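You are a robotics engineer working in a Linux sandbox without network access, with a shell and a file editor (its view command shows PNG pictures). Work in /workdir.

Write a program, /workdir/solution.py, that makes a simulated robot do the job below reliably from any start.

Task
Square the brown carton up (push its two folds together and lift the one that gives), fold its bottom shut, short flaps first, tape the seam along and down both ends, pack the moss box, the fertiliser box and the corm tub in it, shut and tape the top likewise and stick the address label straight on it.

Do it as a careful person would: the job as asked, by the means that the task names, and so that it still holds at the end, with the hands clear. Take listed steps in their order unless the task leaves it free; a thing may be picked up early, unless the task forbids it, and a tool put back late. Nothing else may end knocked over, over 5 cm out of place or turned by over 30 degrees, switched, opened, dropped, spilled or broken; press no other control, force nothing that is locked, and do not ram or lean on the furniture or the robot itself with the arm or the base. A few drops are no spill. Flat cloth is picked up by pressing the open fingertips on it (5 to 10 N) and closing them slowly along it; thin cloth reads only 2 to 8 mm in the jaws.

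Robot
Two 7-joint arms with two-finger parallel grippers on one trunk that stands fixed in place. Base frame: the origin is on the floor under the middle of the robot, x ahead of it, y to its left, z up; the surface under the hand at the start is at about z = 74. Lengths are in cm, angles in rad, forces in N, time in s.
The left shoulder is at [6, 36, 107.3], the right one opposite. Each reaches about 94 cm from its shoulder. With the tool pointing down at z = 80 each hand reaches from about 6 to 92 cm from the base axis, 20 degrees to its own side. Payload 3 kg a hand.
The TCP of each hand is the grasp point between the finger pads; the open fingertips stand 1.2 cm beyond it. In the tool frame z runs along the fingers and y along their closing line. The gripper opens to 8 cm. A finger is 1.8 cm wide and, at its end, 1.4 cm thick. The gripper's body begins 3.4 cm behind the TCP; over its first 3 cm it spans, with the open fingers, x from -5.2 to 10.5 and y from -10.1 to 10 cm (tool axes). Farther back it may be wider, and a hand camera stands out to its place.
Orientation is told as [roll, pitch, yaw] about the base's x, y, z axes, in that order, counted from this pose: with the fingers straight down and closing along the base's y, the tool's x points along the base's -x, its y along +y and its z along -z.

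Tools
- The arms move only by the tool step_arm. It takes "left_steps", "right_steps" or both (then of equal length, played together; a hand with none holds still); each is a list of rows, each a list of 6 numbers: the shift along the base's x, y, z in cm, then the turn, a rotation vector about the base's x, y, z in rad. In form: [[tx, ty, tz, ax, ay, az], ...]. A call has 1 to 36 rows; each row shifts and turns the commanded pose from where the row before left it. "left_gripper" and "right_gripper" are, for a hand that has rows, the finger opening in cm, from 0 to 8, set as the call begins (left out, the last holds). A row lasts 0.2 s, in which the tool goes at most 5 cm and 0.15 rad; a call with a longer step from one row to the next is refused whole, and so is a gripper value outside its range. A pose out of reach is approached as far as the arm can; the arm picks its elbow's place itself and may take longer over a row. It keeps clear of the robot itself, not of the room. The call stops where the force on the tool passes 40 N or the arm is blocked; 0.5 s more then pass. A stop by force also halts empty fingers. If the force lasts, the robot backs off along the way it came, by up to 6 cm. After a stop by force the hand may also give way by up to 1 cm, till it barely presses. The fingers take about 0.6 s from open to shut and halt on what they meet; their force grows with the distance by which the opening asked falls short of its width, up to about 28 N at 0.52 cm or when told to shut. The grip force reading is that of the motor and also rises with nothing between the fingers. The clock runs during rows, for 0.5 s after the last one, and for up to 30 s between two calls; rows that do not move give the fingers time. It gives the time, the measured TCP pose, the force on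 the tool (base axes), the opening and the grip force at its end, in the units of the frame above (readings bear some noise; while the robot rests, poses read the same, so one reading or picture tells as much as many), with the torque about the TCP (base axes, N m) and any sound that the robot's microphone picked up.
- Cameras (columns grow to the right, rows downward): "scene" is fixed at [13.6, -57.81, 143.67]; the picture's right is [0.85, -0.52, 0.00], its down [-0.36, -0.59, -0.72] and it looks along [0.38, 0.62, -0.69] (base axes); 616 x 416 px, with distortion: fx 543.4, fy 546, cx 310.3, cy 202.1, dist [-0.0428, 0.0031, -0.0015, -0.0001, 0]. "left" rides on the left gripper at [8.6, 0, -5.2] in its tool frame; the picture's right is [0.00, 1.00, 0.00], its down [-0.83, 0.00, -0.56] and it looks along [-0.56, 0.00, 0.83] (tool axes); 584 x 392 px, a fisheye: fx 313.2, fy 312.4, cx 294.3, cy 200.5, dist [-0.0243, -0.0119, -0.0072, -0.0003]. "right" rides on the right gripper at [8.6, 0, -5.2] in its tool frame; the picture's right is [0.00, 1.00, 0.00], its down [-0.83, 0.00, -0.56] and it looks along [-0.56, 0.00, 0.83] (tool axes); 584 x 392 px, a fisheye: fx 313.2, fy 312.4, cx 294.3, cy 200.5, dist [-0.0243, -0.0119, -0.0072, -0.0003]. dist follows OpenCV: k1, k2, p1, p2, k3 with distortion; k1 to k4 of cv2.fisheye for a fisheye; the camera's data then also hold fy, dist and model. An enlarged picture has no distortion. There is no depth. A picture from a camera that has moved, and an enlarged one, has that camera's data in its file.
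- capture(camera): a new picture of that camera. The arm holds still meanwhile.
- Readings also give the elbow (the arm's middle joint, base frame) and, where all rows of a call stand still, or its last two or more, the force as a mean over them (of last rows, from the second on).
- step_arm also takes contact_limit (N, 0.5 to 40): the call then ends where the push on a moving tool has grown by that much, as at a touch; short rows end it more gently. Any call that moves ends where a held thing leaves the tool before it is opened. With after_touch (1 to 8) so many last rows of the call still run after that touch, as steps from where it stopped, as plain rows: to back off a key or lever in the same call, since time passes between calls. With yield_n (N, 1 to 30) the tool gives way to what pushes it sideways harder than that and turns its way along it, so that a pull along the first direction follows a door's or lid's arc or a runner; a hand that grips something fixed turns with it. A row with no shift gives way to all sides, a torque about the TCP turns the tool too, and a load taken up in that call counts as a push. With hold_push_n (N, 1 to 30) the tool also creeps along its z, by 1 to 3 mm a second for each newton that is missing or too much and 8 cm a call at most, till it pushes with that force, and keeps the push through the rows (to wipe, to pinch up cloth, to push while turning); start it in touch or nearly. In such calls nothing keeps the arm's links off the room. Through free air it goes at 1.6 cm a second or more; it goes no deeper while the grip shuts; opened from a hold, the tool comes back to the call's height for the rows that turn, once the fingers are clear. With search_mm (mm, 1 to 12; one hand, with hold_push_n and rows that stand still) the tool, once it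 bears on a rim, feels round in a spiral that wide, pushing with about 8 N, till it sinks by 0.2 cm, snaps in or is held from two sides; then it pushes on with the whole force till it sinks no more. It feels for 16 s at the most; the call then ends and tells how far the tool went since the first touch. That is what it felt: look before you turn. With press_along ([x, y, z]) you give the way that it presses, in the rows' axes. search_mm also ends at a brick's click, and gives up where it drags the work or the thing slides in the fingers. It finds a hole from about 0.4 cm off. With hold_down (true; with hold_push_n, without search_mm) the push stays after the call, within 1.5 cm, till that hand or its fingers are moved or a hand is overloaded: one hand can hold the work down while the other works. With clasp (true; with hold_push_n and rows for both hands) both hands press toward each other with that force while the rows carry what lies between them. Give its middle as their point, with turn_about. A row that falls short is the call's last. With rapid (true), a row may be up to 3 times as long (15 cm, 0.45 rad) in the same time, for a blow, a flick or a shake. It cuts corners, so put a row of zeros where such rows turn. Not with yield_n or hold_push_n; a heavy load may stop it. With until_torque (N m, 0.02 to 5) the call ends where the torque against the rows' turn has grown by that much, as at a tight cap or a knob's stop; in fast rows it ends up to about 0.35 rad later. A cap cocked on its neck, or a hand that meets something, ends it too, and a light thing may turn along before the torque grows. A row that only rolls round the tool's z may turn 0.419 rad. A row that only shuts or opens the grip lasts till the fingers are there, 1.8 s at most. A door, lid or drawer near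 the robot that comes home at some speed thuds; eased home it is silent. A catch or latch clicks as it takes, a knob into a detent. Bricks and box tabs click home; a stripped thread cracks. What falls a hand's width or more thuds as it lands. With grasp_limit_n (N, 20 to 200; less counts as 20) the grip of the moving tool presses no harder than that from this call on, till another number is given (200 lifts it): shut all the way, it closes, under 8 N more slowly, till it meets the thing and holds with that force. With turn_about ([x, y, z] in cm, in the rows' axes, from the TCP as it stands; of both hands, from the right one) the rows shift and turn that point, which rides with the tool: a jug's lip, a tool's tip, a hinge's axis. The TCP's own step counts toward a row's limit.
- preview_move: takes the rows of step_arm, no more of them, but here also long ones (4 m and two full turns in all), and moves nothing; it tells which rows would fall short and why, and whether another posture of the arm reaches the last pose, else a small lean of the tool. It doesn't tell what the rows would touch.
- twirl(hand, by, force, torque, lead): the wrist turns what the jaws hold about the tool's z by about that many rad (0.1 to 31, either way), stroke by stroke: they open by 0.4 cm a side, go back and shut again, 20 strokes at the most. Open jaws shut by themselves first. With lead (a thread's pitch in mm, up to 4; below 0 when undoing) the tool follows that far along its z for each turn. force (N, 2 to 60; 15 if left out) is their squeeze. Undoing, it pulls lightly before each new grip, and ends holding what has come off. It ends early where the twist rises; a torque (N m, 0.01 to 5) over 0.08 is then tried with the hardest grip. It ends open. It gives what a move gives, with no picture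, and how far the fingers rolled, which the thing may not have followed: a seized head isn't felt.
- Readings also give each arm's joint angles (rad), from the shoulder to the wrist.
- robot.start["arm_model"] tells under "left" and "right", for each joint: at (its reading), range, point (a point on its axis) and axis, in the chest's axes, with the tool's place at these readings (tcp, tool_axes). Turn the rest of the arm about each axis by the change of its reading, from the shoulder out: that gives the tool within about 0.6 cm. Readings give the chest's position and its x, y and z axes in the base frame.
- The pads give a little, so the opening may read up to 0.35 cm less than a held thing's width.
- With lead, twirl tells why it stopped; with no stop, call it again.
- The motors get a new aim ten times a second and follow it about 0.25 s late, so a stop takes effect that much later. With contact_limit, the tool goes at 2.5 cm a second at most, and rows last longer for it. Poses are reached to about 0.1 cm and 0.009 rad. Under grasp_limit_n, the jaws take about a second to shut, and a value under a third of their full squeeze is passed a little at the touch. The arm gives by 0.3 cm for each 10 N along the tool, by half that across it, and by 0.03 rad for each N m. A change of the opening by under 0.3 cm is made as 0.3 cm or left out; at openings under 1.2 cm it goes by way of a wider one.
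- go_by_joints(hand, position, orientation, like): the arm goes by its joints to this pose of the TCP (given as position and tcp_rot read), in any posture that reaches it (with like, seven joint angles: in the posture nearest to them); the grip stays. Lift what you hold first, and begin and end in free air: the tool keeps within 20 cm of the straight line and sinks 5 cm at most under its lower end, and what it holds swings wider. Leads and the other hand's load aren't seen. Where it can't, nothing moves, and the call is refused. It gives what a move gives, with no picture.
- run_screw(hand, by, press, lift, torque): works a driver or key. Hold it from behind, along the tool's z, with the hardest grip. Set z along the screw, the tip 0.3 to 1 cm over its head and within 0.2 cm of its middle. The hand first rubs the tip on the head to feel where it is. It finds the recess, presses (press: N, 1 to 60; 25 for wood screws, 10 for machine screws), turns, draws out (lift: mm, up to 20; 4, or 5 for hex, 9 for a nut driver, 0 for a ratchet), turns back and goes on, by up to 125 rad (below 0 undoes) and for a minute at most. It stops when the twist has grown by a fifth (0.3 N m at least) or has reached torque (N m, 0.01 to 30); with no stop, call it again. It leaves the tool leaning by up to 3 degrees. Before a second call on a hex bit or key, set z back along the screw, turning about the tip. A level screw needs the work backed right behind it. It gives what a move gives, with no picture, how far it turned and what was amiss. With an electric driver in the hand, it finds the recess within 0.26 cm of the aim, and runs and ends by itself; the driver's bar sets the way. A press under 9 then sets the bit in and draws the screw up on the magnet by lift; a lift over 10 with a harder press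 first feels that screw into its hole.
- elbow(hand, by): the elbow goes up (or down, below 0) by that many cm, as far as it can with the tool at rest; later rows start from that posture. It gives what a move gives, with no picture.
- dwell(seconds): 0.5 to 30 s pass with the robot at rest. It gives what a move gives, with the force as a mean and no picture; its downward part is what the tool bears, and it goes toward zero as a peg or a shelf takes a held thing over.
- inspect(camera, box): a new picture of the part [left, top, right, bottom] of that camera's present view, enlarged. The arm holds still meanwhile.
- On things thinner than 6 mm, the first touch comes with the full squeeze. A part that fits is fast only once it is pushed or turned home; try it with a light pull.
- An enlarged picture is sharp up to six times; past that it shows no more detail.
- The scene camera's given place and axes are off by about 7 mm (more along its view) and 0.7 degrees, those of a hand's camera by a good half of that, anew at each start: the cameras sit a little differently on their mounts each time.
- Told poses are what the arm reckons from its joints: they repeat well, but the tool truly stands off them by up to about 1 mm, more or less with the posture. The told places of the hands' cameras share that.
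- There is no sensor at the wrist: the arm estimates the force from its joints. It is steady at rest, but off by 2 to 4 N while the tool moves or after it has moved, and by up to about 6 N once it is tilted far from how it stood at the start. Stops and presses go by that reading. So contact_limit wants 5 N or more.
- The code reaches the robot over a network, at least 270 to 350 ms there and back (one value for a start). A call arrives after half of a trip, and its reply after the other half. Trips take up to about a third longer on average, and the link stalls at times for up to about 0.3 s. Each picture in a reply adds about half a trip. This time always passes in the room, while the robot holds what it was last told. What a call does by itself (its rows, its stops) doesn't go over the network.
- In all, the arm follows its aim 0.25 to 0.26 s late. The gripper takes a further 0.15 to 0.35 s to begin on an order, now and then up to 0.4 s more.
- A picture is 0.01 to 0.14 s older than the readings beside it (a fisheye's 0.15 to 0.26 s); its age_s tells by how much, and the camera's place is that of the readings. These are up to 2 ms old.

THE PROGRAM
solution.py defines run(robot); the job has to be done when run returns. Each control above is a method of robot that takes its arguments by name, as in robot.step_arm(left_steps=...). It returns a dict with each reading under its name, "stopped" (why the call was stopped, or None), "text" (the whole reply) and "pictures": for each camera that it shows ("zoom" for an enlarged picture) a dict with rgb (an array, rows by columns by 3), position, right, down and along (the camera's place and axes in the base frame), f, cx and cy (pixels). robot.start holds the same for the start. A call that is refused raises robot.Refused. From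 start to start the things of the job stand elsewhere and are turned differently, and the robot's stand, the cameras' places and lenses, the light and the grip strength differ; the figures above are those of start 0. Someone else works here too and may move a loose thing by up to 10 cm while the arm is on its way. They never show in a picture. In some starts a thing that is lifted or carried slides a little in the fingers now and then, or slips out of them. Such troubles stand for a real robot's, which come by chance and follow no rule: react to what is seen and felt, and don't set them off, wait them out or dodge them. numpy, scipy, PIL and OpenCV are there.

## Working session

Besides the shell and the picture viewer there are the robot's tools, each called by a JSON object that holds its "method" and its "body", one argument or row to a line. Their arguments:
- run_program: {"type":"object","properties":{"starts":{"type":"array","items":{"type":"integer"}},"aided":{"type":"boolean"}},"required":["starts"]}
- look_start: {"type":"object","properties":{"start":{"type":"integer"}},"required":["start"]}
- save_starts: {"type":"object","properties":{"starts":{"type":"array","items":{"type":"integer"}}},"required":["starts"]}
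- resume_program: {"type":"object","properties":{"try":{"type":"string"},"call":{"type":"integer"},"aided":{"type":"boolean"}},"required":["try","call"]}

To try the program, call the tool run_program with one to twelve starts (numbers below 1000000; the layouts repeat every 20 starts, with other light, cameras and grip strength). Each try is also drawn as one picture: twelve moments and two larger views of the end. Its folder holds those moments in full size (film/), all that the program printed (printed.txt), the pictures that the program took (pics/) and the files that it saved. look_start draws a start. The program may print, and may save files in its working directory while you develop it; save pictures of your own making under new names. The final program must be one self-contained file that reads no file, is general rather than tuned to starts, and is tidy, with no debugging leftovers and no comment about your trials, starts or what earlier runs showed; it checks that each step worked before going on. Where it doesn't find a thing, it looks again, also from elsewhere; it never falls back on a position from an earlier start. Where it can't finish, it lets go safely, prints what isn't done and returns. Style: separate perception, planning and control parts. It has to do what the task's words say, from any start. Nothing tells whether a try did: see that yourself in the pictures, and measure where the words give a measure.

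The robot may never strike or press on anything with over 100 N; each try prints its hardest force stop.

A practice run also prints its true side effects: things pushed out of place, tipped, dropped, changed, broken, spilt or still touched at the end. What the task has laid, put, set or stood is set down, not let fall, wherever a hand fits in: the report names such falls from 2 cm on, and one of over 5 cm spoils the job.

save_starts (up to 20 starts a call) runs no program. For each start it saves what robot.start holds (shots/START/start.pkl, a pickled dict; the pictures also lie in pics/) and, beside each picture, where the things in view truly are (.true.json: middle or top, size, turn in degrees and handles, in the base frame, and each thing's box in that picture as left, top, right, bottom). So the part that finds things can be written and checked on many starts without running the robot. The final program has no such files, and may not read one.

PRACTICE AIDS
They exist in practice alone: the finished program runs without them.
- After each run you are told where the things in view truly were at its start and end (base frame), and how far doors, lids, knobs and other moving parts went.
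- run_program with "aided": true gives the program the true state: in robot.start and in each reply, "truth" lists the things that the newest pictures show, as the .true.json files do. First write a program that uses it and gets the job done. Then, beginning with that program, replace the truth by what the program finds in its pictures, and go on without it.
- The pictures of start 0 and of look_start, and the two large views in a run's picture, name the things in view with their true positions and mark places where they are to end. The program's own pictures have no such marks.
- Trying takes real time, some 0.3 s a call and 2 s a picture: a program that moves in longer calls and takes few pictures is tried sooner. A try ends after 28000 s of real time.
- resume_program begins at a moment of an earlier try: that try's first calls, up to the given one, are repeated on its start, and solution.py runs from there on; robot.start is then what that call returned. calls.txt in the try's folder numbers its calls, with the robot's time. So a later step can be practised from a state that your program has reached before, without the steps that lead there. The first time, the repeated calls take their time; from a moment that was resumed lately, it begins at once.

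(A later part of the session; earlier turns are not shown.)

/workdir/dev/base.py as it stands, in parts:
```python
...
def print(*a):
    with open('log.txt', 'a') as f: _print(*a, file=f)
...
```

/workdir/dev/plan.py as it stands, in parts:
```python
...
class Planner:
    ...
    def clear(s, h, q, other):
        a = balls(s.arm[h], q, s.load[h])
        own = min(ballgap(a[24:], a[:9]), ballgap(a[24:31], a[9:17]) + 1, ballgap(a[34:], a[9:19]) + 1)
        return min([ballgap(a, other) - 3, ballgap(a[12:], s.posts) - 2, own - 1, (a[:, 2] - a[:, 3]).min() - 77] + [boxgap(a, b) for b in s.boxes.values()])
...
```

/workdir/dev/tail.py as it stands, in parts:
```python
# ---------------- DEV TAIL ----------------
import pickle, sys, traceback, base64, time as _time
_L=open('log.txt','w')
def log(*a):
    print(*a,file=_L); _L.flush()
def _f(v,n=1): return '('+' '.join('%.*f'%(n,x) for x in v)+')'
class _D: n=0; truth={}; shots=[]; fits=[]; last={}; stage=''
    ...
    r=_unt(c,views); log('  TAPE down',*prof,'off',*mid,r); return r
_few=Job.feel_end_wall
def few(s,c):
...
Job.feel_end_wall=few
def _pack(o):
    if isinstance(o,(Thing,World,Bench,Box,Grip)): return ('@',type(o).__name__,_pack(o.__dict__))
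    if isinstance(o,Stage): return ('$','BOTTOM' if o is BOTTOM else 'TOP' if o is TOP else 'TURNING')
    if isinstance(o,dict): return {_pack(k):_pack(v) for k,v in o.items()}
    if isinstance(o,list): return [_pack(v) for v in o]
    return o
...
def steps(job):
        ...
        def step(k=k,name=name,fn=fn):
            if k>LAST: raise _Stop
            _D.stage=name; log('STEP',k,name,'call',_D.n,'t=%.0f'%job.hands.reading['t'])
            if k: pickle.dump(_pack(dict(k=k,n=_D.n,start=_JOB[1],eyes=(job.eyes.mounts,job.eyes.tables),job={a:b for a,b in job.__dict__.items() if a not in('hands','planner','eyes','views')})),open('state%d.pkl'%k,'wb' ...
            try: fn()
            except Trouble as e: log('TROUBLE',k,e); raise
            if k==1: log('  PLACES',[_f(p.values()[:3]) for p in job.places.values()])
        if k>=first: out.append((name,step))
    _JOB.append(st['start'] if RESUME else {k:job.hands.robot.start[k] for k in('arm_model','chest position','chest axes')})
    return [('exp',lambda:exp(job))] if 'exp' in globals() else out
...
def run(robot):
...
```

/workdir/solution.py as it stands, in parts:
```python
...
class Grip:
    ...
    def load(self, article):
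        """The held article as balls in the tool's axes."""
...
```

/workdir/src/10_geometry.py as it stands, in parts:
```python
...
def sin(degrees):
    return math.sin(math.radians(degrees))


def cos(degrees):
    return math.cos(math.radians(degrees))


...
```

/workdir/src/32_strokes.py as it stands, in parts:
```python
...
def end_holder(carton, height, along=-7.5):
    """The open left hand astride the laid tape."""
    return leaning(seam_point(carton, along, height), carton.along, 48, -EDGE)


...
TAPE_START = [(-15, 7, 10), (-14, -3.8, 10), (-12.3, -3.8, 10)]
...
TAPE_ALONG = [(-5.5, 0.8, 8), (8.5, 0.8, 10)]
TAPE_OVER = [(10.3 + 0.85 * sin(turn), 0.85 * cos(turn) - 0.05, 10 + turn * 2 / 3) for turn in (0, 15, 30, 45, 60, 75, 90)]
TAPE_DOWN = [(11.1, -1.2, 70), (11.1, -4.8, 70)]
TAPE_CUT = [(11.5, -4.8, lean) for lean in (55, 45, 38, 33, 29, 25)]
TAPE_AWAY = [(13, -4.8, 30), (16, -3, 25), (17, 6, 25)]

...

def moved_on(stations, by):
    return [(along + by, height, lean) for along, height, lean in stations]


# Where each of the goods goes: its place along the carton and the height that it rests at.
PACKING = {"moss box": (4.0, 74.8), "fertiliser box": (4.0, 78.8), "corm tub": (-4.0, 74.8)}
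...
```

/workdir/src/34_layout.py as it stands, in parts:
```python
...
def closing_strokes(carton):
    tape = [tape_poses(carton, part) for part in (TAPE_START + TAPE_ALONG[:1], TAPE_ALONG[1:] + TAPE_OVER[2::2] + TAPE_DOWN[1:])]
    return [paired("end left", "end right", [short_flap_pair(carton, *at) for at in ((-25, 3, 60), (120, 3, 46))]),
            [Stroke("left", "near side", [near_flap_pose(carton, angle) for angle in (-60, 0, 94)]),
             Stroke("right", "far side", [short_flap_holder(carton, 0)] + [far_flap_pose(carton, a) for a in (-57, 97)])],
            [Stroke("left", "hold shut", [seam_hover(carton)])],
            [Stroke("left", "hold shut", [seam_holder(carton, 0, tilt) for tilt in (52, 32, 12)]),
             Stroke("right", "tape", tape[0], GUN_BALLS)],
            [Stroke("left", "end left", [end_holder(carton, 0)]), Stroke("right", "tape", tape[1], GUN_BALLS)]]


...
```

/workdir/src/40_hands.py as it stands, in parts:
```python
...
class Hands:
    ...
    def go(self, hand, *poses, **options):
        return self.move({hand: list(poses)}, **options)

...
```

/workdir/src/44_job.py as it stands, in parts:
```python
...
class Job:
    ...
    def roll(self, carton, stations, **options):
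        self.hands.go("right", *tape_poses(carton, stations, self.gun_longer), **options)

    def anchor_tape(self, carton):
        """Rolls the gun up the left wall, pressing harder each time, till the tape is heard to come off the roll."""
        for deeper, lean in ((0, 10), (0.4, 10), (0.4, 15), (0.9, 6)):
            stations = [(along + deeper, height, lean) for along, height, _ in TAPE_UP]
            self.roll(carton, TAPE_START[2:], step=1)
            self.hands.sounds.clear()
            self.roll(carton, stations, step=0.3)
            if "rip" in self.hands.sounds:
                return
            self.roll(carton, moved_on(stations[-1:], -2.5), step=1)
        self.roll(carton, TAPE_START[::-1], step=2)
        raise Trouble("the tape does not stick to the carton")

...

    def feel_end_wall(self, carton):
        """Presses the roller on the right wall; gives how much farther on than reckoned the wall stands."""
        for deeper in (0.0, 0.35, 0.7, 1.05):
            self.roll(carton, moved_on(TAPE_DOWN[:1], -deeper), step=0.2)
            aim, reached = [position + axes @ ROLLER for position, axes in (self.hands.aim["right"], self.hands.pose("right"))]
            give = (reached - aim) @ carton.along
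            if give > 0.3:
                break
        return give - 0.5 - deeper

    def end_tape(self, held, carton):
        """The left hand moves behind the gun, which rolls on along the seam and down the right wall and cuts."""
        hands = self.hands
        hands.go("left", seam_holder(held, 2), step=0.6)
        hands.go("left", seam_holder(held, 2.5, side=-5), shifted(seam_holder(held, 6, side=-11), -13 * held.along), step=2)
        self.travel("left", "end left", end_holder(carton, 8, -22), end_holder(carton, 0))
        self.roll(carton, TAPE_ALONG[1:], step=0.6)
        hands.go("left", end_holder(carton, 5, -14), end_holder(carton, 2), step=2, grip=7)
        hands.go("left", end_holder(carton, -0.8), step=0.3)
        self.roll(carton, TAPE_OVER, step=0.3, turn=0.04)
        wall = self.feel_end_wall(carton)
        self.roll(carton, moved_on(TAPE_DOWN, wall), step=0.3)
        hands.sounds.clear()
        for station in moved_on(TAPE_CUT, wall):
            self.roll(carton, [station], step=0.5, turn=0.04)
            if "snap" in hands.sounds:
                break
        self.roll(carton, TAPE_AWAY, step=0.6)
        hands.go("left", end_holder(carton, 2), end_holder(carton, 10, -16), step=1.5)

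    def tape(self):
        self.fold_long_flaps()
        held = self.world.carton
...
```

```bash
cd /workdir && grep -v "^  #" runs/071_start16/log.txt | cut -c1-150; grep "_tape\|feel" runs/071_start16/log.txt | grep " R(" | cut -c12-130; OMP_NUM_THREADS=1 python3 dev/fake.py 2>&1 | tail -12 | cut -c1-330
```

```text
  REFUSED go_by_joints it found no way there; nothing moved
  WALL -1.21 longer 0.20
  FIT Carton  (50.2 -14.1 -84.8 1.2 90.0 90.0 90.0 90.0) v4 ERR -0.04 0.00 0.0 | z85.1 w88 T0,0,6,? B90,90,90,90
  TAPE down 4.2 6.5 off 0.1 0.0 []
END
 start_tape:409 R(49.0 -0.3 104.8) F(2 -4 -4) o2.19 M(-0.37 0.24 -0.39)
 anchor_tape:396 R(49.1 -2.0 104.8) F(1 -4 -4) o2.19 M(-0.35 0.22 -0.31)
 anchor_tape:398 R(49.3 -3.7 107.4) F(0 0 -3) o2.23 M(0.50 0.36 -0.48) rip, rip
 start_tape:412 R(49.4 -5.6 109.8) F(-0 0 12) o2.21 M(-0.12 0.06 -0.09) rip, rip
 start_tape:418 R(49.5 -5.7 109.8) F(0 -1 6) o2.21 M(-0.24 0.15 -0.14)
 start_tape:419 R(49.6 -8.2 109.8) F(2 -1 6) o2.21 M(-0.18 -0.09 -0.07) rip
 end_tape:437 R(50.8 -22.7 109.8) F(1 -0 6) o2.21 M(-0.25 -0.06 -0.11) rip, rip, rip, rip, rip
 end_tape:440 R(51.7 -32.9 107.5) F(2 -4 0) o2.21 M(-0.70 -0.03 -0.16)
 end_tape:440 R(52.4 -40.9 100.9) F(4 -10 5) o2.21 M(-0.29 -0.06 -0.26)
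 end_tape:440 R(52.5 -41.8 99.3) F(3 -11 4) o2.19 M(-0.55 -0.10 -0.38) rip
 feel_end_wall:424 R(52.4 -41.6 98.0) F(3 -5 -1) o2.21 M(-1.01 0.06 -0.10)
 feel_end_wall:424 R(52.4 -41.4 98.0) F(3 -7 -1) o2.21 M(-1.08 0.01 -0.19) rip
 feel_end_wall:424 R(52.4 -41.0 98.1) F(2 -9 -1) o2.21 M(-1.01 -0.04 -0.34)
 feel_end_wall:424 R(52.4 -40.7 98.0) F(2 -9 -2) o2.26 M(-1.12 0.08 -0.33)
 end_tape:442 R(52.4 -40.5 94.5) F(2 -9 -1) o2.37 M(-1.19 -0.01 -0.32) rip
 end_tape:445 R(52.1 -37.7 98.3) F(1 -3 -4) o2.38 M(-0.50 0.21 -0.31)
 end_tape:445 R(51.9 -35.2 100.5) F(3 -4 -3) o2.38 M(-0.47 0.17 -0.25)
 end_tape:445 R(51.8 -33.2 101.7) F(2 -4 -2) o2.38 M(-0.59 0.07 -0.34)
 end_tape:445 R(51.6 -31.9 102.5) F(2 -6 -1) o2.38 M(-0.62 0.22 -0.07)
 end_tape:445 R(51.6 -30.7 103.0) F(2 -10 3) o2.38 M(-0.82 0.18 -0.24)
 end_tape:445 R(51.5 -29.6 103.5) F(1 -11 5) o2.42 M(-1.12 0.24 -0.25)
 end_tape:448 R(52.1 -35.9 114.1) F(1 -3 -5) o2.26 M(-0.46 0.19 -0.32) snap
0:[ 50. -14. -91.] [ 42. -14. -91.] [ 51. -14. -91.] calls 462 robot 1088s cpu 14s fold_long_flaps/arms40-44 1.2@335 put_gun_back/fixedr 1.5@383 take_label/fixedl 0.4@482 stick_label/arms48-48 -1.7@496
1:[ 50. -20. -91.] [ 51. -20. -91.] [ 51. -20. -91.] calls 471 robot 1103s cpu 14s fold_long_flaps/arms40-44 1.2@335 take_label/fixedl 0.4@482 stick_label/arms48-48 -1.7@496
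2:[ 48. -14. -91.] [  52.  -16. -101.] [ 46. -14. -96.] calls 476 robot 1116s cpu 25s fold_long_flaps/arms40-44 1.2@335 take/rooml 0.6@107 take_label/fixedl 0.4@482 stick_label/arms48-48 -1.7@496
8:[ 50. -11. -96.] [ 48.  -9. -81.] [ 50.  -9. -91.] calls 482 robot 1134s cpu 28s slide/roomr 1.4@166 fold_long_flaps/arms40-44 1.2@335 take_label/fixedl 0.4@482 stick_label/arms48-48 -1.7@496
13:[ 51. -19. -86.] [ 51. -19. -86.] [ 52. -21. -91.] calls 469 robot 1097s cpu 18s fold_long_flaps/arms40-44 1.2@335 take/fixedl 1.5@108 take_label/fixedl 0.4@482 stick_label/arms48-48 -1.7@496
14:[ 48. -21. -91.] [ 36. -18. -81.] [ 44. -22. -96.] calls 492 robot 1152s cpu 21s slide/fixedr 0.2@172 slide/roomr 1.2@174 fold_long_flaps/arms40-44 1.2@335 put_gun_back/fixedr 1.4@383 take_label/fixedl 0.4@482 stick_label/roomr 1.5@495 stick_label/arms48-48 -1.7@496
17:[ 50.  -9. -96.] [ 38.  -9. -91.] [ 50.  -8. -91.] calls 462 robot 1091s cpu 19s fold_long_flaps/arms40-20 1.5@331 fold_long_flaps/arms40-44 1.2@335 take/rooml 0.5@107 take/fixedl 0.6@116 take_label/fixedl 0.4@482 stick_label/arms48-48 -1.7@496
19:[ 50. -15. -91.] [ 45. -10. -86.] [ 51. -15. -91.] calls 470 robot 1100s cpu 18s fold_long_flaps/arms40-44 1.2@335 take/fixedl 0.7@110 take_label/fixedl 0.4@482 stick_label/arms48-48 -1.7@496
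```

```bash
cd /workdir && python3 - <<'E'
p='src/32_strokes.py'; s=open(p).read()
s=s.replace("(10.3 + 0.85 * sin(turn), 0.85 * cos(turn) - 0.05,","(10.3 + 0.9 * sin(turn), 0.9 * cos(turn) - 0.05,")
s=s.replace("TAPE_DOWN = [(11.1, -1.2, 70), (11.1, -4.8, 70)]","TAPE_DOWN = [(11.15, -0.7, 70), (10.8, -1.1, 70), (10.8, -4.6, 70)]")
s=s.replace("[(11.5, -4.8, lean)","[(11.35, -4.6, lean)").replace("TAPE_AWAY = [(13, -4.8, 30), (16, -3, 25), (17, 6, 25)]","TAPE_AWAY = [(13, -4.6, 25), (16, -3, 25), (17, 6, 25)]")
a=s.index("def moved_on("); b=s.index("# Where each of the goods goes")
s=s[:a]+s[b:]
open(p,'w').write(s)
p='src/34_layout.py'; s=open(p).read()
s=s.replace("TAPE_DOWN[1:]","TAPE_DOWN[-1:]")
open(p,'w').write(s)
p='dev/tail.py'; s=open(p).read()
a=s.index("_few=Job"); b=s.index("def _pack(o):")
s=s[:a]+s[b:]
s=s.replace("            if k: pickle.dump(","            if k and not os.path.exists('state%d.pkl'%k): pickle.dump(").replace("import pickle, sys,","import os, pickle, sys,")
s=s.replace("            except Trouble as e: log('TROUBLE',k,e); raise\n","            except Trouble as e:\n                if STRICT: log('TROUBLE',k,e); raise _Stop\n                raise\n")
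s=s.replace("def _f(v,n=1)","print=lambda *a: log('PRINT',*a)\ndef _f(v,n=1)")
open(p,'w').write(s)
p='build'; s=open(p).read()
s=s.replace("    s+='\\nLAST=","    s+='\\nSTRICT=%r'%bool(os.environ.get('STRICT'))\n    s+='\\nLAST=")
open(p,'w').write(s)

p='src/44_job.py'; s=open(p).read()
a=s.index("    def feel_end_wall("); b=s.index("    def end_tape(")
s=s[:a]+s[b:]
s=s.replace('''        wall = self.feel_end_wall(carton)
        self.roll(carton, moved_on(TAPE_DOWN, wall), step=0.3)
        hands.sounds.clear()
        for station in moved_on(TAPE_CUT, wall):
''','''        self.roll(carton, TAPE_DOWN, step=0.3)
        hands.sounds.clear()
        for station in TAPE_CUT:
''').replace("self.roll(carton, moved_on(stations[-1:], -2.5), step=1)","self.roll(carton, [(TAPE_START[2][0], *stations[-1][1:])], step=1)")
s=s.replace('''        hands.go("left", end_holder(carton, 2), end_holder(carton, 10, -16), step=1.5)
''','''        hands.go("left", end_holder(carton, 2), end_holder(carton, 10, -16), step=1.5)
        if "snap" not in hands.sounds:
            print("The tape was not heard to be cut.")
''')
open(p,'w').write(s)
E
STRICT=1 ./build 99
```

```text
(no output)
```

{"method": "run_program", "body": {
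  "starts": [0,1,2,3,5,7],
  "aided": true
}}

```text
start 0: the program crashed; ended at 0 s after 0 calls; force stops 0; side effects: none; picture: runs/072_start0/film.png
truly, at the start (base frame, cm): brown carton middle [44.9, -3.1, 74.2], turned -95.0 degrees; moss box middle [38.7, 23.1, 76.0], turned 105.0 degrees; brown carton inside top [41.0, -2.7, 80.8], turned -95.0 degrees; fertiliser box middle [36.7, 14.6, 75.5], turned -27.0 degrees; corm tub middle [47.7, 14.8, 76.6], turned 159.0 degrees; address label middle [57.0, 14.5, 81.5], turned -89.0 degrees; brown carton back top flap middle [51.7, -16.6, 75.0], turned to 0.0 degrees (shut 90.0, open 0.0); brown carton back wall middle [43.9, -16.0, 75.0], turned to 178.0 degrees (shut 90.0, open 0.0); brown carton right top flap middle [51.1, -20.1, 74.4], turned to -0.0 degrees (shut 90.0, open 0.0); brown carton right wall middle [43.6, -19.5, 74.4], turned to 2.0 degrees (shut 90.0, open 0.0); brown carton back bottom flap middle [36.0, -15.4, 75.0], turned to 0.0 degrees (shut 90.0, open 0.0); brown carton right bottom flap middle [36.1, -18.9, 74.4], turned to -0.0 degrees (shut 90.0, open 0.0); brown carton front top flap middle [52.8, -3.7, 74.2], turned to 0.0 degrees (shut 90.0, open 0.0); brown carton left top flap middle [52.7, -0.2, 74.8], turned to 0.0 degrees (shut 90.0, open 0.0); brown carton left wall middle [45.2, 0.4, 74.8], turned to 2.0 degrees (shut 90.0, open 0.0); brown carton front bottom flap middle [37.1, -2.4, 74.2], turned to 0.0 degrees (shut 90.0, open 0.0)
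truly, at the end (base frame, cm): brown carton middle [44.9, -3.1, 74.2], turned -95.0 degrees; moss box middle [38.7, 23.1, 76.0], turned 105.0 degrees; brown carton inside top [41.0, -2.7, 80.8], turned -95.0 degrees; fertiliser box middle [36.7, 14.6, 75.5], turned -27.0 degrees; corm tub middle [47.7, 14.8, 76.6], turned 159.0 degrees; address label middle [57.0, 14.5, 81.5], turned -89.0 degrees; brown carton back top flap middle [51.7, -16.6, 75.0], turned to 0.0 degrees (shut 90.0, open 0.0); brown carton back wall middle [43.9, -16.0, 75.0], turned to 178.0 degrees (shut 90.0, open 0.0); brown carton right top flap middle [51.1, -20.1, 74.4], turned to -0.0 degrees (shut 90.0, open 0.0); brown carton right wall middle [43.6, -19.5, 74.4], turned to 2.0 degrees (shut 90.0, open 0.0); brown carton back bottom flap middle [36.0, -15.4, 75.0], turned to 0.0 degrees (shut 90.0, open 0.0); brown carton right bottom flap middle [36.1, -18.9, 74.4], turned to -0.0 degrees (shut 90.0, open 0.0); brown carton front top flap middle [52.8, -3.7, 74.2], turned to 0.0 degrees (shut 90.0, open 0.0); brown carton left top flap middle [52.7, -0.2, 74.8], turned to 0.0 degrees (shut 90.0, open 0.0); brown carton left wall middle [45.2, 0.4, 74.8], turned to 2.0 degrees (shut 90.0, open 0.0); brown carton front bottom flap middle [37.1, -2.4, 74.2], turned to 0.0 degrees (shut 90.0, open 0.0)
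truly, parts that move: brown carton back top flap turns from 90 (shut) to 0 (open) degrees: 0 at the start, 0 to 0 on the way, 0 at the end; brown carton back wall turns from 90 (shut) to 0 (open) degrees: 178 at the start, 178 to 178 on the way, 178 at the end; brown carton right top flap turns from 90 (shut) to 0 (open) degrees: -0 at the start, -0 to -0 on the way, -0 at the end; brown carton right wall turns from 90 (shut) to 0 (open) degrees: 2 at the start, 2 to 2 on the way, 2 at the end; brown carton back bottom flap turns from 90 (shut) to 0 (open) degrees: 0 at the start, 0 to 0 on the way, 0 at the end; brown carton right bottom flap turns from 90 (shut) to 0 (open) degrees: -0 at the start, -0 to -0 on the way, -0 at the end; brown carton front top flap turns from 90 (shut) to 0 (open) degrees: 0 at the start, 0 to 0 on the way, 0 at the end; brown carton left top flap turns from 90 (shut) to 0 (open) degrees: 0 at the start, 0 to 0 on the way, 0 at the end
Traceback (most recent call last):
  File "solution.py", line 2361, in run
    try: _run(_Proxy(robot)); log('END')
         ~~~~^^^^^^^^^^^^^^^
  File "solution.py", line 2219, in run
    step()
    ~~~~^^
  File "solution.py", line 2347, in step
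    _D.stage=name; log('STEP',k,name,'call',_D.n,'t=%.0f'%job.hands.reading['t'])
                   ~~~^^^^^^^^^^^^^^^^^^^^^^^^^^^^^^^^^^^^^^^^^^^^^^^^^^^^^^^^^^^
  File "solution.py", line 2233, in log
    print(*a,file=_L); _L.flush()
    ~~~~~^^^^^^^^^^^^
TypeError: <lambda>() got an unexpected keyword argument 'file'

During handling of the above exception, another exception occurred:

Traceback (most recent call last):
  File "solution.py", line 2363, in run
    except Exception: log('CRASH',traceback.format_exc()[-700:])
                      ~~~^^^^^^^^^^^^^^^^^^^^^^^^^^^^^^^^^^^^^^^
  File "solution.py", line 2233, in log
    print(*a,file=_L); _L.flush()
    ~~~~~^^^^^^^^^^^^
TypeError: <lambda>() got an unexpected keyword argument 'file'

start 1: the program crashed; ended at 0 s after 0 calls; force stops 0; side effects: none; picture: runs/072_start1/film.png
truly, at the start (base frame, cm): brown carton middle [61.1, -18.2, 74.2], turned -107.0 degrees; moss box middle [57.4, -1.3, 76.0], turned -88.0 degrees; brown carton inside top [57.3, -17.0, 80.8], turned -107.0 degrees; fertiliser box middle [59.2, 9.7, 75.5], turned 144.0 degrees; corm tub middle [46.7, -4.6, 76.6], turned -18.0 degrees; address label middle [70.0, 8.5, 81.5], turned -92.0 degrees; brown carton back bottom flap middle [49.7, -28.2, 75.0], turned to 0.0 degrees (shut 90.0, open 0.0); brown carton back wall middle [57.2, -30.6, 75.0], turned to 178.0 degrees (shut 90.0, open 0.0); label feeder middle [74.0, 8.4, 77.7], turned -92.0 degrees; brown carton front bottom flap middle [53.5, -15.8, 74.2], turned to 0.0 degrees (shut 90.0, open 0.0); brown carton back top flap middle [64.7, -32.9, 75.0], turned to 0.0 degrees (shut 90.0, open 0.0); brown carton left bottom flap middle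 [55.0, -12.6, 74.8], turned to 0.0 degrees (shut 90.0, open 0.0); brown carton left wall middle [62.1, -14.8, 74.8], turned to 2.0 degrees (shut 90.0, open 0.0); brown carton front top flap middle [68.6, -20.5, 74.2], turned to 0.0 degrees (shut 90.0, open 0.0); green tape gun middle [60.5, -52.8, 76.9], turned -8.0 degrees; brown carton left top flap middle [69.3, -17.0, 74.8], turned to 0.0 degrees (shut 90.0, open 0.0)
truly, at the end (base frame, cm): brown carton middle [61.1, -18.2, 74.2], turned -107.0 degrees; moss box middle [57.4, -1.3, 76.0], turned -88.0 degrees; brown carton inside top [57.3, -17.0, 80.8], turned -107.0 degrees; fertiliser box middle [59.2, 9.7, 75.5], turned 144.0 degrees; corm tub middle [46.7, -4.6, 76.6], turned -18.0 degrees; address label middle [70.0, 8.5, 81.5], turned -92.0 degrees; brown carton back bottom flap middle [49.7, -28.2, 75.0], turned to 0.0 degrees (shut 90.0, open 0.0); brown carton back wall middle [57.2, -30.6, 75.0], turned to 178.0 degrees (shut 90.0, open 0.0); label feeder middle [74.0, 8.4, 77.7], turned -92.0 degrees; brown carton front bottom flap middle [53.5, -15.8, 74.2], turned to 0.0 degrees (shut 90.0, open 0.0); brown carton back top flap middle [64.7, -32.9, 75.0], turned to 0.0 degrees (shut 90.0, open 0.0); brown carton left bottom flap middle [55.0, -12.6, 74.8], turned to 0.0 degrees (shut 90.0, open 0.0); brown carton left wall middle [62.1, -14.8, 74.8], turned to 2.0 degrees (shut 90.0, open 0.0); brown carton front top flap middle [68.6, -20.5, 74.2], turned to 0.0 degrees (shut 90.0, open 0.0); green tape gun middle [60.5, -52.8, 76.9], turned -8.0 degrees; brown carton left top flap middle [69.3, -17.0, 74.8], turned to 0.0 degrees (shut 90.0, open 0.0)
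truly, parts that move: brown carton back bottom flap turns from 90 (shut) to 0 (open) degrees: 0 at the start, 0 to 0 on the way, 0 at the end; brown carton back wall turns from 90 (shut) to 0 (open) degrees: 178 at the start, 178 to 178 on the way, 178 at the end; brown carton front bottom flap turns from 90 (shut) to 0 (open) degrees: 0 at the start, 0 to 0 on the way, 0 at the end; brown carton back top flap turns from 90 (shut) to 0 (open) degrees: 0 at the start, 0 to 0 on the way, 0 at the end; brown carton left bottom flap turns from 90 (shut) to 0 (open) degrees: 0 at the start, 0 to 0 on the way, 0 at the end; brown carton left wall turns from 90 (shut) to 0 (open) degrees: 2 at the start, 2 to 2 on the way, 2 at the end; brown carton front top flap turns from 90 (shut) to 0 (open) degrees: 0 at the start, 0 to 0 on the way, 0 at the end; brown carton left top flap turns from 90 (shut) to 0 (open) degrees: 0 at the start, 0 to 0 on the way, 0 at the end
Traceback (most recent call last):
  File "solution.py", line 2361, in run
    try: _run(_Proxy(robot)); log('END')
         ~~~~^^^^^^^^^^^^^^^
  File "solution.py", line 2219, in run
    step()
    ~~~~^^
  File "solution.py", line 2347, in step
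    _D.stage=name; log('STEP',k,name,'call',_D.n,'t=%.0f'%job.hands.reading['t'])
                   ~~~^^^^^^^^^^^^^^^^^^^^^^^^^^^^^^^^^^^^^^^^^^^^^^^^^^^^^^^^^^^
  File "solution.py", line 2233, in log
    print(*a,file=_L); _L.flush()
    ~~~~~^^^^^^^^^^^^
TypeError: <lambda>() got an unexpected keyword argument 'file'

During handling of the above exception, another exception occurred:

Traceback (most recent call last):
  File "solution.py", line 2363, in run
    except Exception: log('CRASH',traceback.format_exc()[-700:])
                      ~~~^^^^^^^^^^^^^^^^^^^^^^^^^^^^^^^^^^^^^^^
  File "solution.py", line 2233, in log
    print(*a,file=_L); _L.flush()
    ~~~~~^^^^^^^^^^^^
TypeError: <lambda>() got an unexpected keyword argument 'file'

start 2: the program crashed; ended at 0 s after 0 calls; force stops 0; side effects: none; picture: runs/072_start2/film.png
truly, at the start (base frame, cm): brown carton middle [36.2, -9.3, 74.2], turned -55.0 degrees; moss box middle [33.6, 20.3, 76.0], turned 119.0 degrees; brown carton inside top [32.9, -11.6, 80.8], turned -55.0 degrees; fertiliser box middle [39.5, 9.3, 75.5], turned -134.0 degrees; corm tub middle [29.9, 9.4, 76.6], turned -113.0 degrees; address label middle [49.5, 16.5, 81.5], turned -100.0 degrees; brown carton back top flap middle [50.0, -15.5, 75.0], turned to 0.0 degrees (shut 90.0, open 0.0); brown carton back wall middle [43.6, -20.0, 75.0], turned to 178.0 degrees (shut 90.0, open 0.0); brown carton right top flap middle [51.7, -18.6, 74.4], turned to -0.0 degrees (shut 90.0, open 0.0); brown carton back bottom flap middle [37.1, -24.5, 75.0], turned to 0.0 degrees (shut 90.0, open 0.0); label feeder middle [53.5, 15.8, 77.7], turned -100.0 degrees; brown carton front top flap middle [42.6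, -4.8, 74.2], turned to 0.0 degrees (shut 90.0, open 0.0); brown carton left top flap middle [40.3, -2.2, 74.8], turned to 0.0 degrees (shut 90.0, open 0.0); green tape gun middle [44.8, -42.8, 76.9], turned -15.0 degrees; brown carton left wall middle [34.2, -6.5, 74.8], turned to 2.0 degrees (shut 90.0, open 0.0); brown carton front bottom flap middle [29.7, -13.8, 74.2], turned to 0.0 degrees (shut 90.0, open 0.0)
truly, at the end (base frame, cm): brown carton middle [36.2, -9.3, 74.2], turned -55.0 degrees; moss box middle [33.6, 20.3, 76.0], turned 119.0 degrees; brown carton inside top [32.9, -11.6, 80.8], turned -55.0 degrees; fertiliser box middle [39.5, 9.3, 75.5], turned -134.0 degrees; corm tub middle [29.9, 9.4, 76.6], turned -113.0 degrees; address label middle [49.5, 16.5, 81.5], turned -100.0 degrees; brown carton back top flap middle [50.0, -15.5, 75.0], turned to 0.0 degrees (shut 90.0, open 0.0); brown carton back wall middle [43.6, -20.0, 75.0], turned to 178.0 degrees (shut 90.0, open 0.0); brown carton right top flap middle [51.7, -18.6, 74.4], turned to -0.0 degrees (shut 90.0, open 0.0); brown carton back bottom flap middle [37.1, -24.5, 75.0], turned to 0.0 degrees (shut 90.0, open 0.0); label feeder middle [53.5, 15.8, 77.7], turned -100.0 degrees; brown carton front top flap middle [42.6, -4.8, 74.2], turned to 0.0 degrees (shut 90.0, open 0.0); brown carton left top flap middle [40.3, -2.2, 74.8], turned to 0.0 degrees (shut 90.0, open 0.0); green tape gun middle [44.8, -42.8, 76.9], turned -15.0 degrees; brown carton left wall middle [34.2, -6.5, 74.8], turned to 2.0 degrees (shut 90.0, open 0.0); brown carton front bottom flap middle [29.7, -13.8, 74.2], turned to 0.0 degrees (shut 90.0, open 0.0)
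truly, parts that move: brown carton back top flap turns from 90 (shut) to 0 (open) degrees: 0 at the start, 0 to 0 on the way, 0 at the end; brown carton back wall turns from 90 (shut) to 0 (open) degrees: 178 at the start, 178 to 178 on the way, 178 at the end; brown carton right top flap turns from 90 (shut) to 0 (open) degrees: -0 at the start, -0 to -0 on the way, -0 at the end; brown carton back bottom flap turns from 90 (shut) to 0 (open) degrees: 0 at the start, 0 to 0 on the way, 0 at the end; brown carton front top flap turns from 90 (shut) to 0 (open) degrees: 0 at the start, 0 to 0 on the way, 0 at the end; brown carton left top flap turns from 90 (shut) to 0 (open) degrees: 0 at the start, 0 to 0 on the way, 0 at the end; brown carton left wall turns from 90 (shut) to 0 (open) degrees: 2 at the start, 2 to 2 on the way, 2 at the end; brown carton front bottom flap turns from 90 (shut) to 0 (open) degrees: 0 at the start, 0 to 0 on the way, 0 at the end
Traceback (most recent call last):
  File "solution.py", line 2361, in run
    try: _run(_Proxy(robot)); log('END')
         ~~~~^^^^^^^^^^^^^^^
  File "solution.py", line 2219, in run
    step()
    ~~~~^^
  File "solution.py", line 2347, in step
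    _D.stage=name; log('STEP',k,name,'call',_D.n,'t=%.0f'%job.hands.reading['t'])
                   ~~~^^^^^^^^^^^^^^^^^^^^^^^^^^^^^^^^^^^^^^^^^^^^^^^^^^^^^^^^^^^
  File "solution.py", line 2233, in log
    print(*a,file=_L); _L.flush()
    ~~~~~^^^^^^^^^^^^
TypeError: <lambda>() got an unexpected keyword argument 'file'

During handling of the above exception, another exception occurred:

Traceback (most recent call last):
  File "solution.py", line 2363, in run
    except Exception: log('CRASH',traceback.format_exc()[-700:])
                      ~~~^^^^^^^^^^^^^^^^^^^^^^^^^^^^^^^^^^^^^^^
  File "solution.py", line 2233, in log
    print(*a,file=_L); _L.flush()
    ~~~~~^^^^^^^^^^^^
TypeError: <lambda>() got an unexpected keyword argument 'file'

start 3: the program crashed; ended at 0 s after 0 calls; force stops 0; side effects: none; picture: runs/072_start3/film.png
truly, at the start (base frame, cm): brown carton middle [64.2, -15.1, 74.2], turned -110.0 degrees; moss box middle [44.6, 11.0, 76.0], turned 62.0 degrees; brown carton inside top [60.5, -13.7, 80.8], turned -110.0 degrees; fertiliser box middle [57.2, 11.2, 75.5], turned -34.0 degrees; corm tub middle [51.7, 1.5, 76.6], turned 150.0 degrees; address label middle [67.3, 5.3, 81.5], turned -93.0 degrees; brown carton back bottom flap middle [52.3, -24.6, 75.0], turned to 0.0 degrees (shut 90.0, open 0.0); brown carton right bottom flap middle [51.5, -28.0, 74.4], turned to -0.0 degrees (shut 90.0, open 0.0); brown carton back wall middle [59.7, -27.3, 75.0], turned to 178.0 degrees (shut 90.0, open 0.0); brown carton right wall middle [58.5, -30.6, 74.4], turned to 2.0 degrees (shut 90.0, open 0.0); brown carton front bottom flap middle [56.8, -12.4, 74.2], turned to 0.0 degrees (shut 90.0, open 0.0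); brown carton left bottom flap middle [58.4, -9.2, 74.8], turned to 0.0 degrees (shut 90.0, open 0.0); brown carton back top flap middle [67.1, -30.0, 75.0], turned to 0.0 degrees (shut 90.0, open 0.0); brown carton left wall middle [65.4, -11.8, 74.8], turned to 2.0 degrees (shut 90.0, open 0.0); label feeder middle [71.3, 5.1, 77.7], turned -93.0 degrees; green tape gun middle [60.5, -46.5, 76.9], turned 7.0 degrees
truly, at the end (base frame, cm): brown carton middle [64.2, -15.1, 74.2], turned -110.0 degrees; moss box middle [44.6, 11.0, 76.0], turned 62.0 degrees; brown carton inside top [60.5, -13.7, 80.8], turned -110.0 degrees; fertiliser box middle [57.2, 11.2, 75.5], turned -34.0 degrees; corm tub middle [51.7, 1.5, 76.6], turned 150.0 degrees; address label middle [67.3, 5.3, 81.5], turned -93.0 degrees; brown carton back bottom flap middle [52.3, -24.6, 75.0], turned to 0.0 degrees (shut 90.0, open 0.0); brown carton right bottom flap middle [51.5, -28.0, 74.4], turned to -0.0 degrees (shut 90.0, open 0.0); brown carton back wall middle [59.7, -27.3, 75.0], turned to 178.0 degrees (shut 90.0, open 0.0); brown carton right wall middle [58.5, -30.6, 74.4], turned to 2.0 degrees (shut 90.0, open 0.0); brown carton front bottom flap middle [56.8, -12.4, 74.2], turned to 0.0 degrees (shut 90.0, open 0.0); brown carton left bottom flap middle [58.4, -9.2, 74.8], turned to 0.0 degrees (shut 90.0, open 0.0); brown carton back top flap middle [67.1, -30.0, 75.0], turned to 0.0 degrees (shut 90.0, open 0.0); brown carton left wall middle [65.4, -11.8, 74.8], turned to 2.0 degrees (shut 90.0, open 0.0); label feeder middle [71.3, 5.1, 77.7], turned -93.0 degrees; green tape gun middle [60.5, -46.5, 76.9], turned 7.0 degrees
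truly, parts that move: brown carton back bottom flap turns from 90 (shut) to 0 (open) degrees: 0 at the start, 0 to 0 on the way, 0 at the end; brown carton right bottom flap turns from 90 (shut) to 0 (open) degrees: -0 at the start, -0 to -0 on the way, -0 at the end; brown carton back wall turns from 90 (shut) to 0 (open) degrees: 178 at the start, 178 to 178 on the way, 178 at the end; brown carton right wall turns from 90 (shut) to 0 (open) degrees: 2 at the start, 2 to 2 on the way, 2 at the end; brown carton front bottom flap turns from 90 (shut) to 0 (open) degrees: 0 at the start, 0 to 0 on the way, 0 at the end; brown carton left bottom flap turns from 90 (shut) to 0 (open) degrees: 0 at the start, 0 to 0 on the way, 0 at the end; brown carton back top flap turns from 90 (shut) to 0 (open) degrees: 0 at the start, 0 to 0 on the way, 0 at the end; brown carton left wall turns from 90 (shut) to 0 (open) degrees: 2 at the start, 2 to 2 on the way, 2 at the end
Traceback (most recent call last):
  File "solution.py", line 2361, in run
    try: _run(_Proxy(robot)); log('END')
         ~~~~^^^^^^^^^^^^^^^
  File "solution.py", line 2219, in run
    step()
    ~~~~^^
  File "solution.py", line 2347, in step
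    _D.stage=name; log('STEP',k,name,'call',_D.n,'t=%.0f'%job.hands.reading['t'])
                   ~~~^^^^^^^^^^^^^^^^^^^^^^^^^^^^^^^^^^^^^^^^^^^^^^^^^^^^^^^^^^^
  File "solution.py", line 2233, in log
    print(*a,file=_L); _L.flush()
    ~~~~~^^^^^^^^^^^^
TypeError: <lambda>() got an unexpected keyword argument 'file'

During handling of the above exception, another exception occurred:

Traceback (most recent call last):
  File "solution.py", line 2363, in run
    except Exception: log('CRASH',traceback.format_exc()[-700:])
                      ~~~^^^^^^^^^^^^^^^^^^^^^^^^^^^^^^^^^^^^^^^
  File "solution.py", line 2233, in log
    print(*a,file=_L); _L.flush()
    ~~~~~^^^^^^^^^^^^
TypeError: <lambda>() got an unexpected keyword argument 'file'

start 5: the program crashed; ended at 0 s after 0 calls; force stops 0; side effects: none; picture: runs/072_start5/film.png
truly, at the start (base frame, cm): brown carton middle [43.9, -5.7, 74.2], turned -106.0 degrees; moss box middle [47.5, 16.4, 76.0], turned -98.0 degrees; brown carton inside top [40.1, -4.6, 80.8], turned -106.0 degrees; fertiliser box middle [36.7, 20.2, 75.5], turned -136.0 degrees; corm tub middle [35.1, 11.2, 76.6], turned -95.0 degrees; address label middle [57.0, 16.6, 81.5], turned -90.0 degrees; label feeder middle [61.0, 16.6, 77.7], turned -90.0 degrees; brown carton back top flap middle [47.8, -20.4, 75.0], turned to 0.0 degrees (shut 90.0, open 0.0); brown carton front top flap middle [51.5, -8.0, 74.2], turned to 0.0 degrees (shut 90.0, open 0.0); brown carton left top flap middle [52.1, -4.5, 74.8], turned to 0.0 degrees (shut 90.0, open 0.0); brown carton back wall middle [40.2, -18.2, 75.0], turned to 178.0 degrees (shut 90.0, open 0.0); brown carton left wall middle [44.9, -2.4,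 74.8], turned to 2.0 degrees (shut 90.0, open 0.0); carton leaflet middle [80.1, -15.8, 87.3], turned -94.0 degrees; green tape gun middle [49.9, -36.2, 76.9], turned 3.0 degrees; brown carton back bottom flap middle [32.7, -16.0, 75.0], turned to 0.0 degrees (shut 90.0, open 0.0); brown carton left bottom flap middle [37.7, -0.3, 74.8], turned to 0.0 degrees (shut 90.0, open 0.0)
truly, at the end (base frame, cm): brown carton middle [43.9, -5.7, 74.2], turned -106.0 degrees; moss box middle [47.5, 16.4, 76.0], turned -98.0 degrees; brown carton inside top [40.1, -4.6, 80.8], turned -106.0 degrees; fertiliser box middle [36.7, 20.2, 75.5], turned -136.0 degrees; corm tub middle [35.1, 11.2, 76.6], turned -95.0 degrees; address label middle [57.0, 16.6, 81.5], turned -90.0 degrees; label feeder middle [61.0, 16.6, 77.7], turned -90.0 degrees; brown carton back top flap middle [47.8, -20.4, 75.0], turned to 0.0 degrees (shut 90.0, open 0.0); brown carton front top flap middle [51.5, -8.0, 74.2], turned to 0.0 degrees (shut 90.0, open 0.0); brown carton left top flap middle [52.1, -4.5, 74.8], turned to 0.0 degrees (shut 90.0, open 0.0); brown carton back wall middle [40.2, -18.2, 75.0], turned to 178.0 degrees (shut 90.0, open 0.0); brown carton left wall middle [44.9, -2.4, 74.8], turned to 2.0 degrees (shut 90.0, open 0.0); carton leaflet middle [80.1, -15.8, 87.3], turned -94.0 degrees; green tape gun middle [49.9, -36.2, 76.9], turned 3.0 degrees; brown carton back bottom flap middle [32.7, -16.0, 75.0], turned to 0.0 degrees (shut 90.0, open 0.0); brown carton left bottom flap middle [37.7, -0.3, 74.8], turned to 0.0 degrees (shut 90.0, open 0.0)
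truly, parts that move: brown carton back top flap turns from 90 (shut) to 0 (open) degrees: 0 at the start, 0 to 0 on the way, 0 at the end; brown carton front top flap turns from 90 (shut) to 0 (open) degrees: 0 at the start, 0 to 0 on the way, 0 at the end; brown carton left top flap turns from 90 (shut) to 0 (open) degrees: 0 at the start, 0 to 0 on the way, 0 at the end; brown carton back wall turns from 90 (shut) to 0 (open) degrees: 178 at the start, 178 to 178 on the way, 178 at the end; brown carton left wall turns from 90 (shut) to 0 (open) degrees: 2 at the start, 2 to 2 on the way, 2 at the end; brown carton back bottom flap turns from 90 (shut) to 0 (open) degrees: 0 at the start, 0 to 0 on the way, 0 at the end; brown carton left bottom flap turns from 90 (shut) to 0 (open) degrees: 0 at the start, 0 to 0 on the way, 0 at the end
Traceback (most recent call last):
  File "solution.py", line 2361, in run
    try: _run(_Proxy(robot)); log('END')
         ~~~~^^^^^^^^^^^^^^^
  File "solution.py", line 2219, in run
    step()
    ~~~~^^
  File "solution.py", line 2347, in step
    _D.stage=name; log('STEP',k,name,'call',_D.n,'t=%.0f'%job.hands.reading['t'])
                   ~~~^^^^^^^^^^^^^^^^^^^^^^^^^^^^^^^^^^^^^^^^^^^^^^^^^^^^^^^^^^^
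  File "solution.py", line 2233, in log
    print(*a,file=_L); _L.flush()
    ~~~~~^^^^^^^^^^^^
TypeError: <lambda>() got an unexpected keyword argument 'file'

During handling of the above exception, another exception occurred:

Traceback (most recent call last):
  File "solution.py", line 2363, in run
    except Exception: log('CRASH',traceback.format_exc()[-700:])
                      ~~~^^^^^^^^^^^^^^^^^^^^^^^^^^^^^^^^^^^^^^^
  File "solution.py", line 2233, in log
    print(*a,file=_L); _L.flush()
    ~~~~~^^^^^^^^^^^^
TypeError: <lambda>() got an unexpected keyword argument 'file'

start 7: the program crashed; ended at 0 s after 0 calls; force stops 0; side effects: none; picture: runs/072_start7/film.png
truly, at the start (base frame, cm): brown carton middle [55.2, -8.5, 74.2], turned -73.0 degrees; moss box middle [51.0, 20.8, 76.0], turned -87.0 degrees; brown carton inside top [51.4, -9.7, 80.8], turned -73.0 degrees; fertiliser box middle [61.6, 10.1, 75.5], turned -97.0 degrees; corm tub middle [54.1, 10.5, 76.6], turned 101.0 degrees; address label middle [67.7, 13.8, 81.5], turned -92.0 degrees; brown carton back wall middle [59.0, -20.9, 75.0], turned to 178.0 degrees (shut 90.0, open 0.0); brown carton back top flap middle [66.6, -18.6, 75.0], turned to 0.0 degrees (shut 90.0, open 0.0); label feeder middle [71.7, 13.6, 77.7], turned -92.0 degrees; brown carton back bottom flap middle [51.5, -23.3, 75.0], turned to 0.0 degrees (shut 90.0, open 0.0); brown carton front top flap middle [62.7, -6.2, 74.2], turned to 0.0 degrees (shut 90.0, open 0.0); brown carton left wall middle [54.1, -5.2, 74.8], turned to 2.0 degrees (shut 90.0, open 0.0); brown carton front bottom flap middle [47.6, -10.9, 74.2], turned to 0.0 degrees (shut 90.0, open 0.0); brown carton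 left top flap middle [61.3, -3.0, 74.8], turned to 0.0 degrees (shut 90.0, open 0.0); brown carton left bottom flap middle [47.0, -7.4, 74.8], turned to 0.0 degrees (shut 90.0, open 0.0); green tape gun middle [64.8, -40.6, 76.9], turned -14.0 degrees
truly, at the end (base frame, cm): brown carton middle [55.2, -8.5, 74.2], turned -73.0 degrees; moss box middle [51.0, 20.8, 76.0], turned -87.0 degrees; brown carton inside top [51.4, -9.7, 80.8], turned -73.0 degrees; fertiliser box middle [61.6, 10.1, 75.5], turned -97.0 degrees; corm tub middle [54.1, 10.5, 76.6], turned 101.0 degrees; address label middle [67.7, 13.8, 81.5], turned -92.0 degrees; brown carton back wall middle [59.0, -20.9, 75.0], turned to 178.0 degrees (shut 90.0, open 0.0); brown carton back top flap middle [66.6, -18.6, 75.0], turned to 0.0 degrees (shut 90.0, open 0.0); label feeder middle [71.7, 13.6, 77.7], turned -92.0 degrees; brown carton back bottom flap middle [51.5, -23.3, 75.0], turned to 0.0 degrees (shut 90.0, open 0.0); brown carton front top flap middle [62.7, -6.2, 74.2], turned to 0.0 degrees (shut 90.0, open 0.0); brown carton left wall middle [54.1, -5.2, 74.8], turned to 2.0 degrees (shut 90.0, open 0.0); brown carton front bottom flap middle [47.6, -10.9, 74.2], turned to 0.0 degrees (shut 90.0, open 0.0); brown carton left top flap middle [61.3, -3.0, 74.8], turned to 0.0 degrees (shut 90.0, open 0.0); brown carton left bottom flap middle [47.0, -7.4, 74.8], turned to 0.0 degrees (shut 90.0, open 0.0); green tape gun middle [64.8, -40.6, 76.9], turned -14.0 degrees
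truly, parts that move: brown carton back wall turns from 90 (shut) to 0 (open) degrees: 178 at the start, 178 to 178 on the way, 178 at the end; brown carton back top flap turns from 90 (shut) to 0 (open) degrees: 0 at the start, 0 to 0 on the way, 0 at the end; brown carton back bottom flap turns from 90 (shut) to 0 (open) degrees: 0 at the start, 0 to 0 on the way, 0 at the end; brown carton front top flap turns from 90 (shut) to 0 (open) degrees: 0 at the start, 0 to 0 on the way, 0 at the end; brown carton left wall turns from 90 (shut) to 0 (open) degrees: 2 at the start, 2 to 2 on the way, 2 at the end; brown carton front bottom flap turns from 90 (shut) to 0 (open) degrees: 0 at the start, 0 to 0 on the way, 0 at the end; brown carton left top flap turns from 90 (shut) to 0 (open) degrees: 0 at the start, 0 to 0 on the way, 0 at the end; brown carton left bottom flap turns from 90 (shut) to 0 (open) degrees: 0 at the start, 0 to 0 on the way, 0 at the end
Traceback (most recent call last):
  File "solution.py", line 2361, in run
    try: _run(_Proxy(robot)); log('END')
         ~~~~^^^^^^^^^^^^^^^
  File "solution.py", line 2219, in run
    step()
    ~~~~^^
  File "solution.py", line 2347, in step
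    _D.stage=name; log('STEP',k,name,'call',_D.n,'t=%.0f'%job.hands.reading['t'])
                   ~~~^^^^^^^^^^^^^^^^^^^^^^^^^^^^^^^^^^^^^^^^^^^^^^^^^^^^^^^^^^^
  File "solution.py", line 2233, in log
    print(*a,file=_L); _L.flush()
    ~~~~~^^^^^^^^^^^^
TypeError: <lambda>() got an unexpected keyword argument 'file'

During handling of the above exception, another exception occurred:

Traceback (most recent call last):
  File "solution.py", line 2363, in run
    except Exception: log('CRASH',traceback.format_exc()[-700:])
                      ~~~^^^^^^^^^^^^^^^^^^^^^^^^^^^^^^^^^^^^^^^
  File "solution.py", line 2233, in log
    print(*a,file=_L); _L.flush()
    ~~~~~^^^^^^^^^^^^
TypeError: <lambda>() got an unexpected keyword argument 'file'
```

```bash
cd /workdir && python3 - <<'E'
p='dev/tail.py'; s=open(p).read()
s=s.replace("    print(*a,file=_L); _L.flush()","    _L.write(' '.join(map(str,a))+'\\n'); _L.flush()")
open(p,'w').write(s)
open('build','a').write('''import subprocess
os.makedirs('/tmp/smoke',exist_ok=True)
subprocess.run(['python3','-c',"""
import runpy,pickle
class Done(BaseException): pass
class R:
    class Refused(Exception): pass
    start=pickle.load(open('/workdir/shots/0/start.pkl','rb'))
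    def __getattr__(s,n):
        def f(**k): raise Done
        return f
try: runpy.run_path('/workdir/solution.py')['run'](R()); print('SMOKE: no call', open('log.txt').read()[-600:])
except Done: print('smoke ok')
"""],cwd='/tmp/smoke')
''')
E
STRICT=1 ./build 99
```

```text
smoke ok
```

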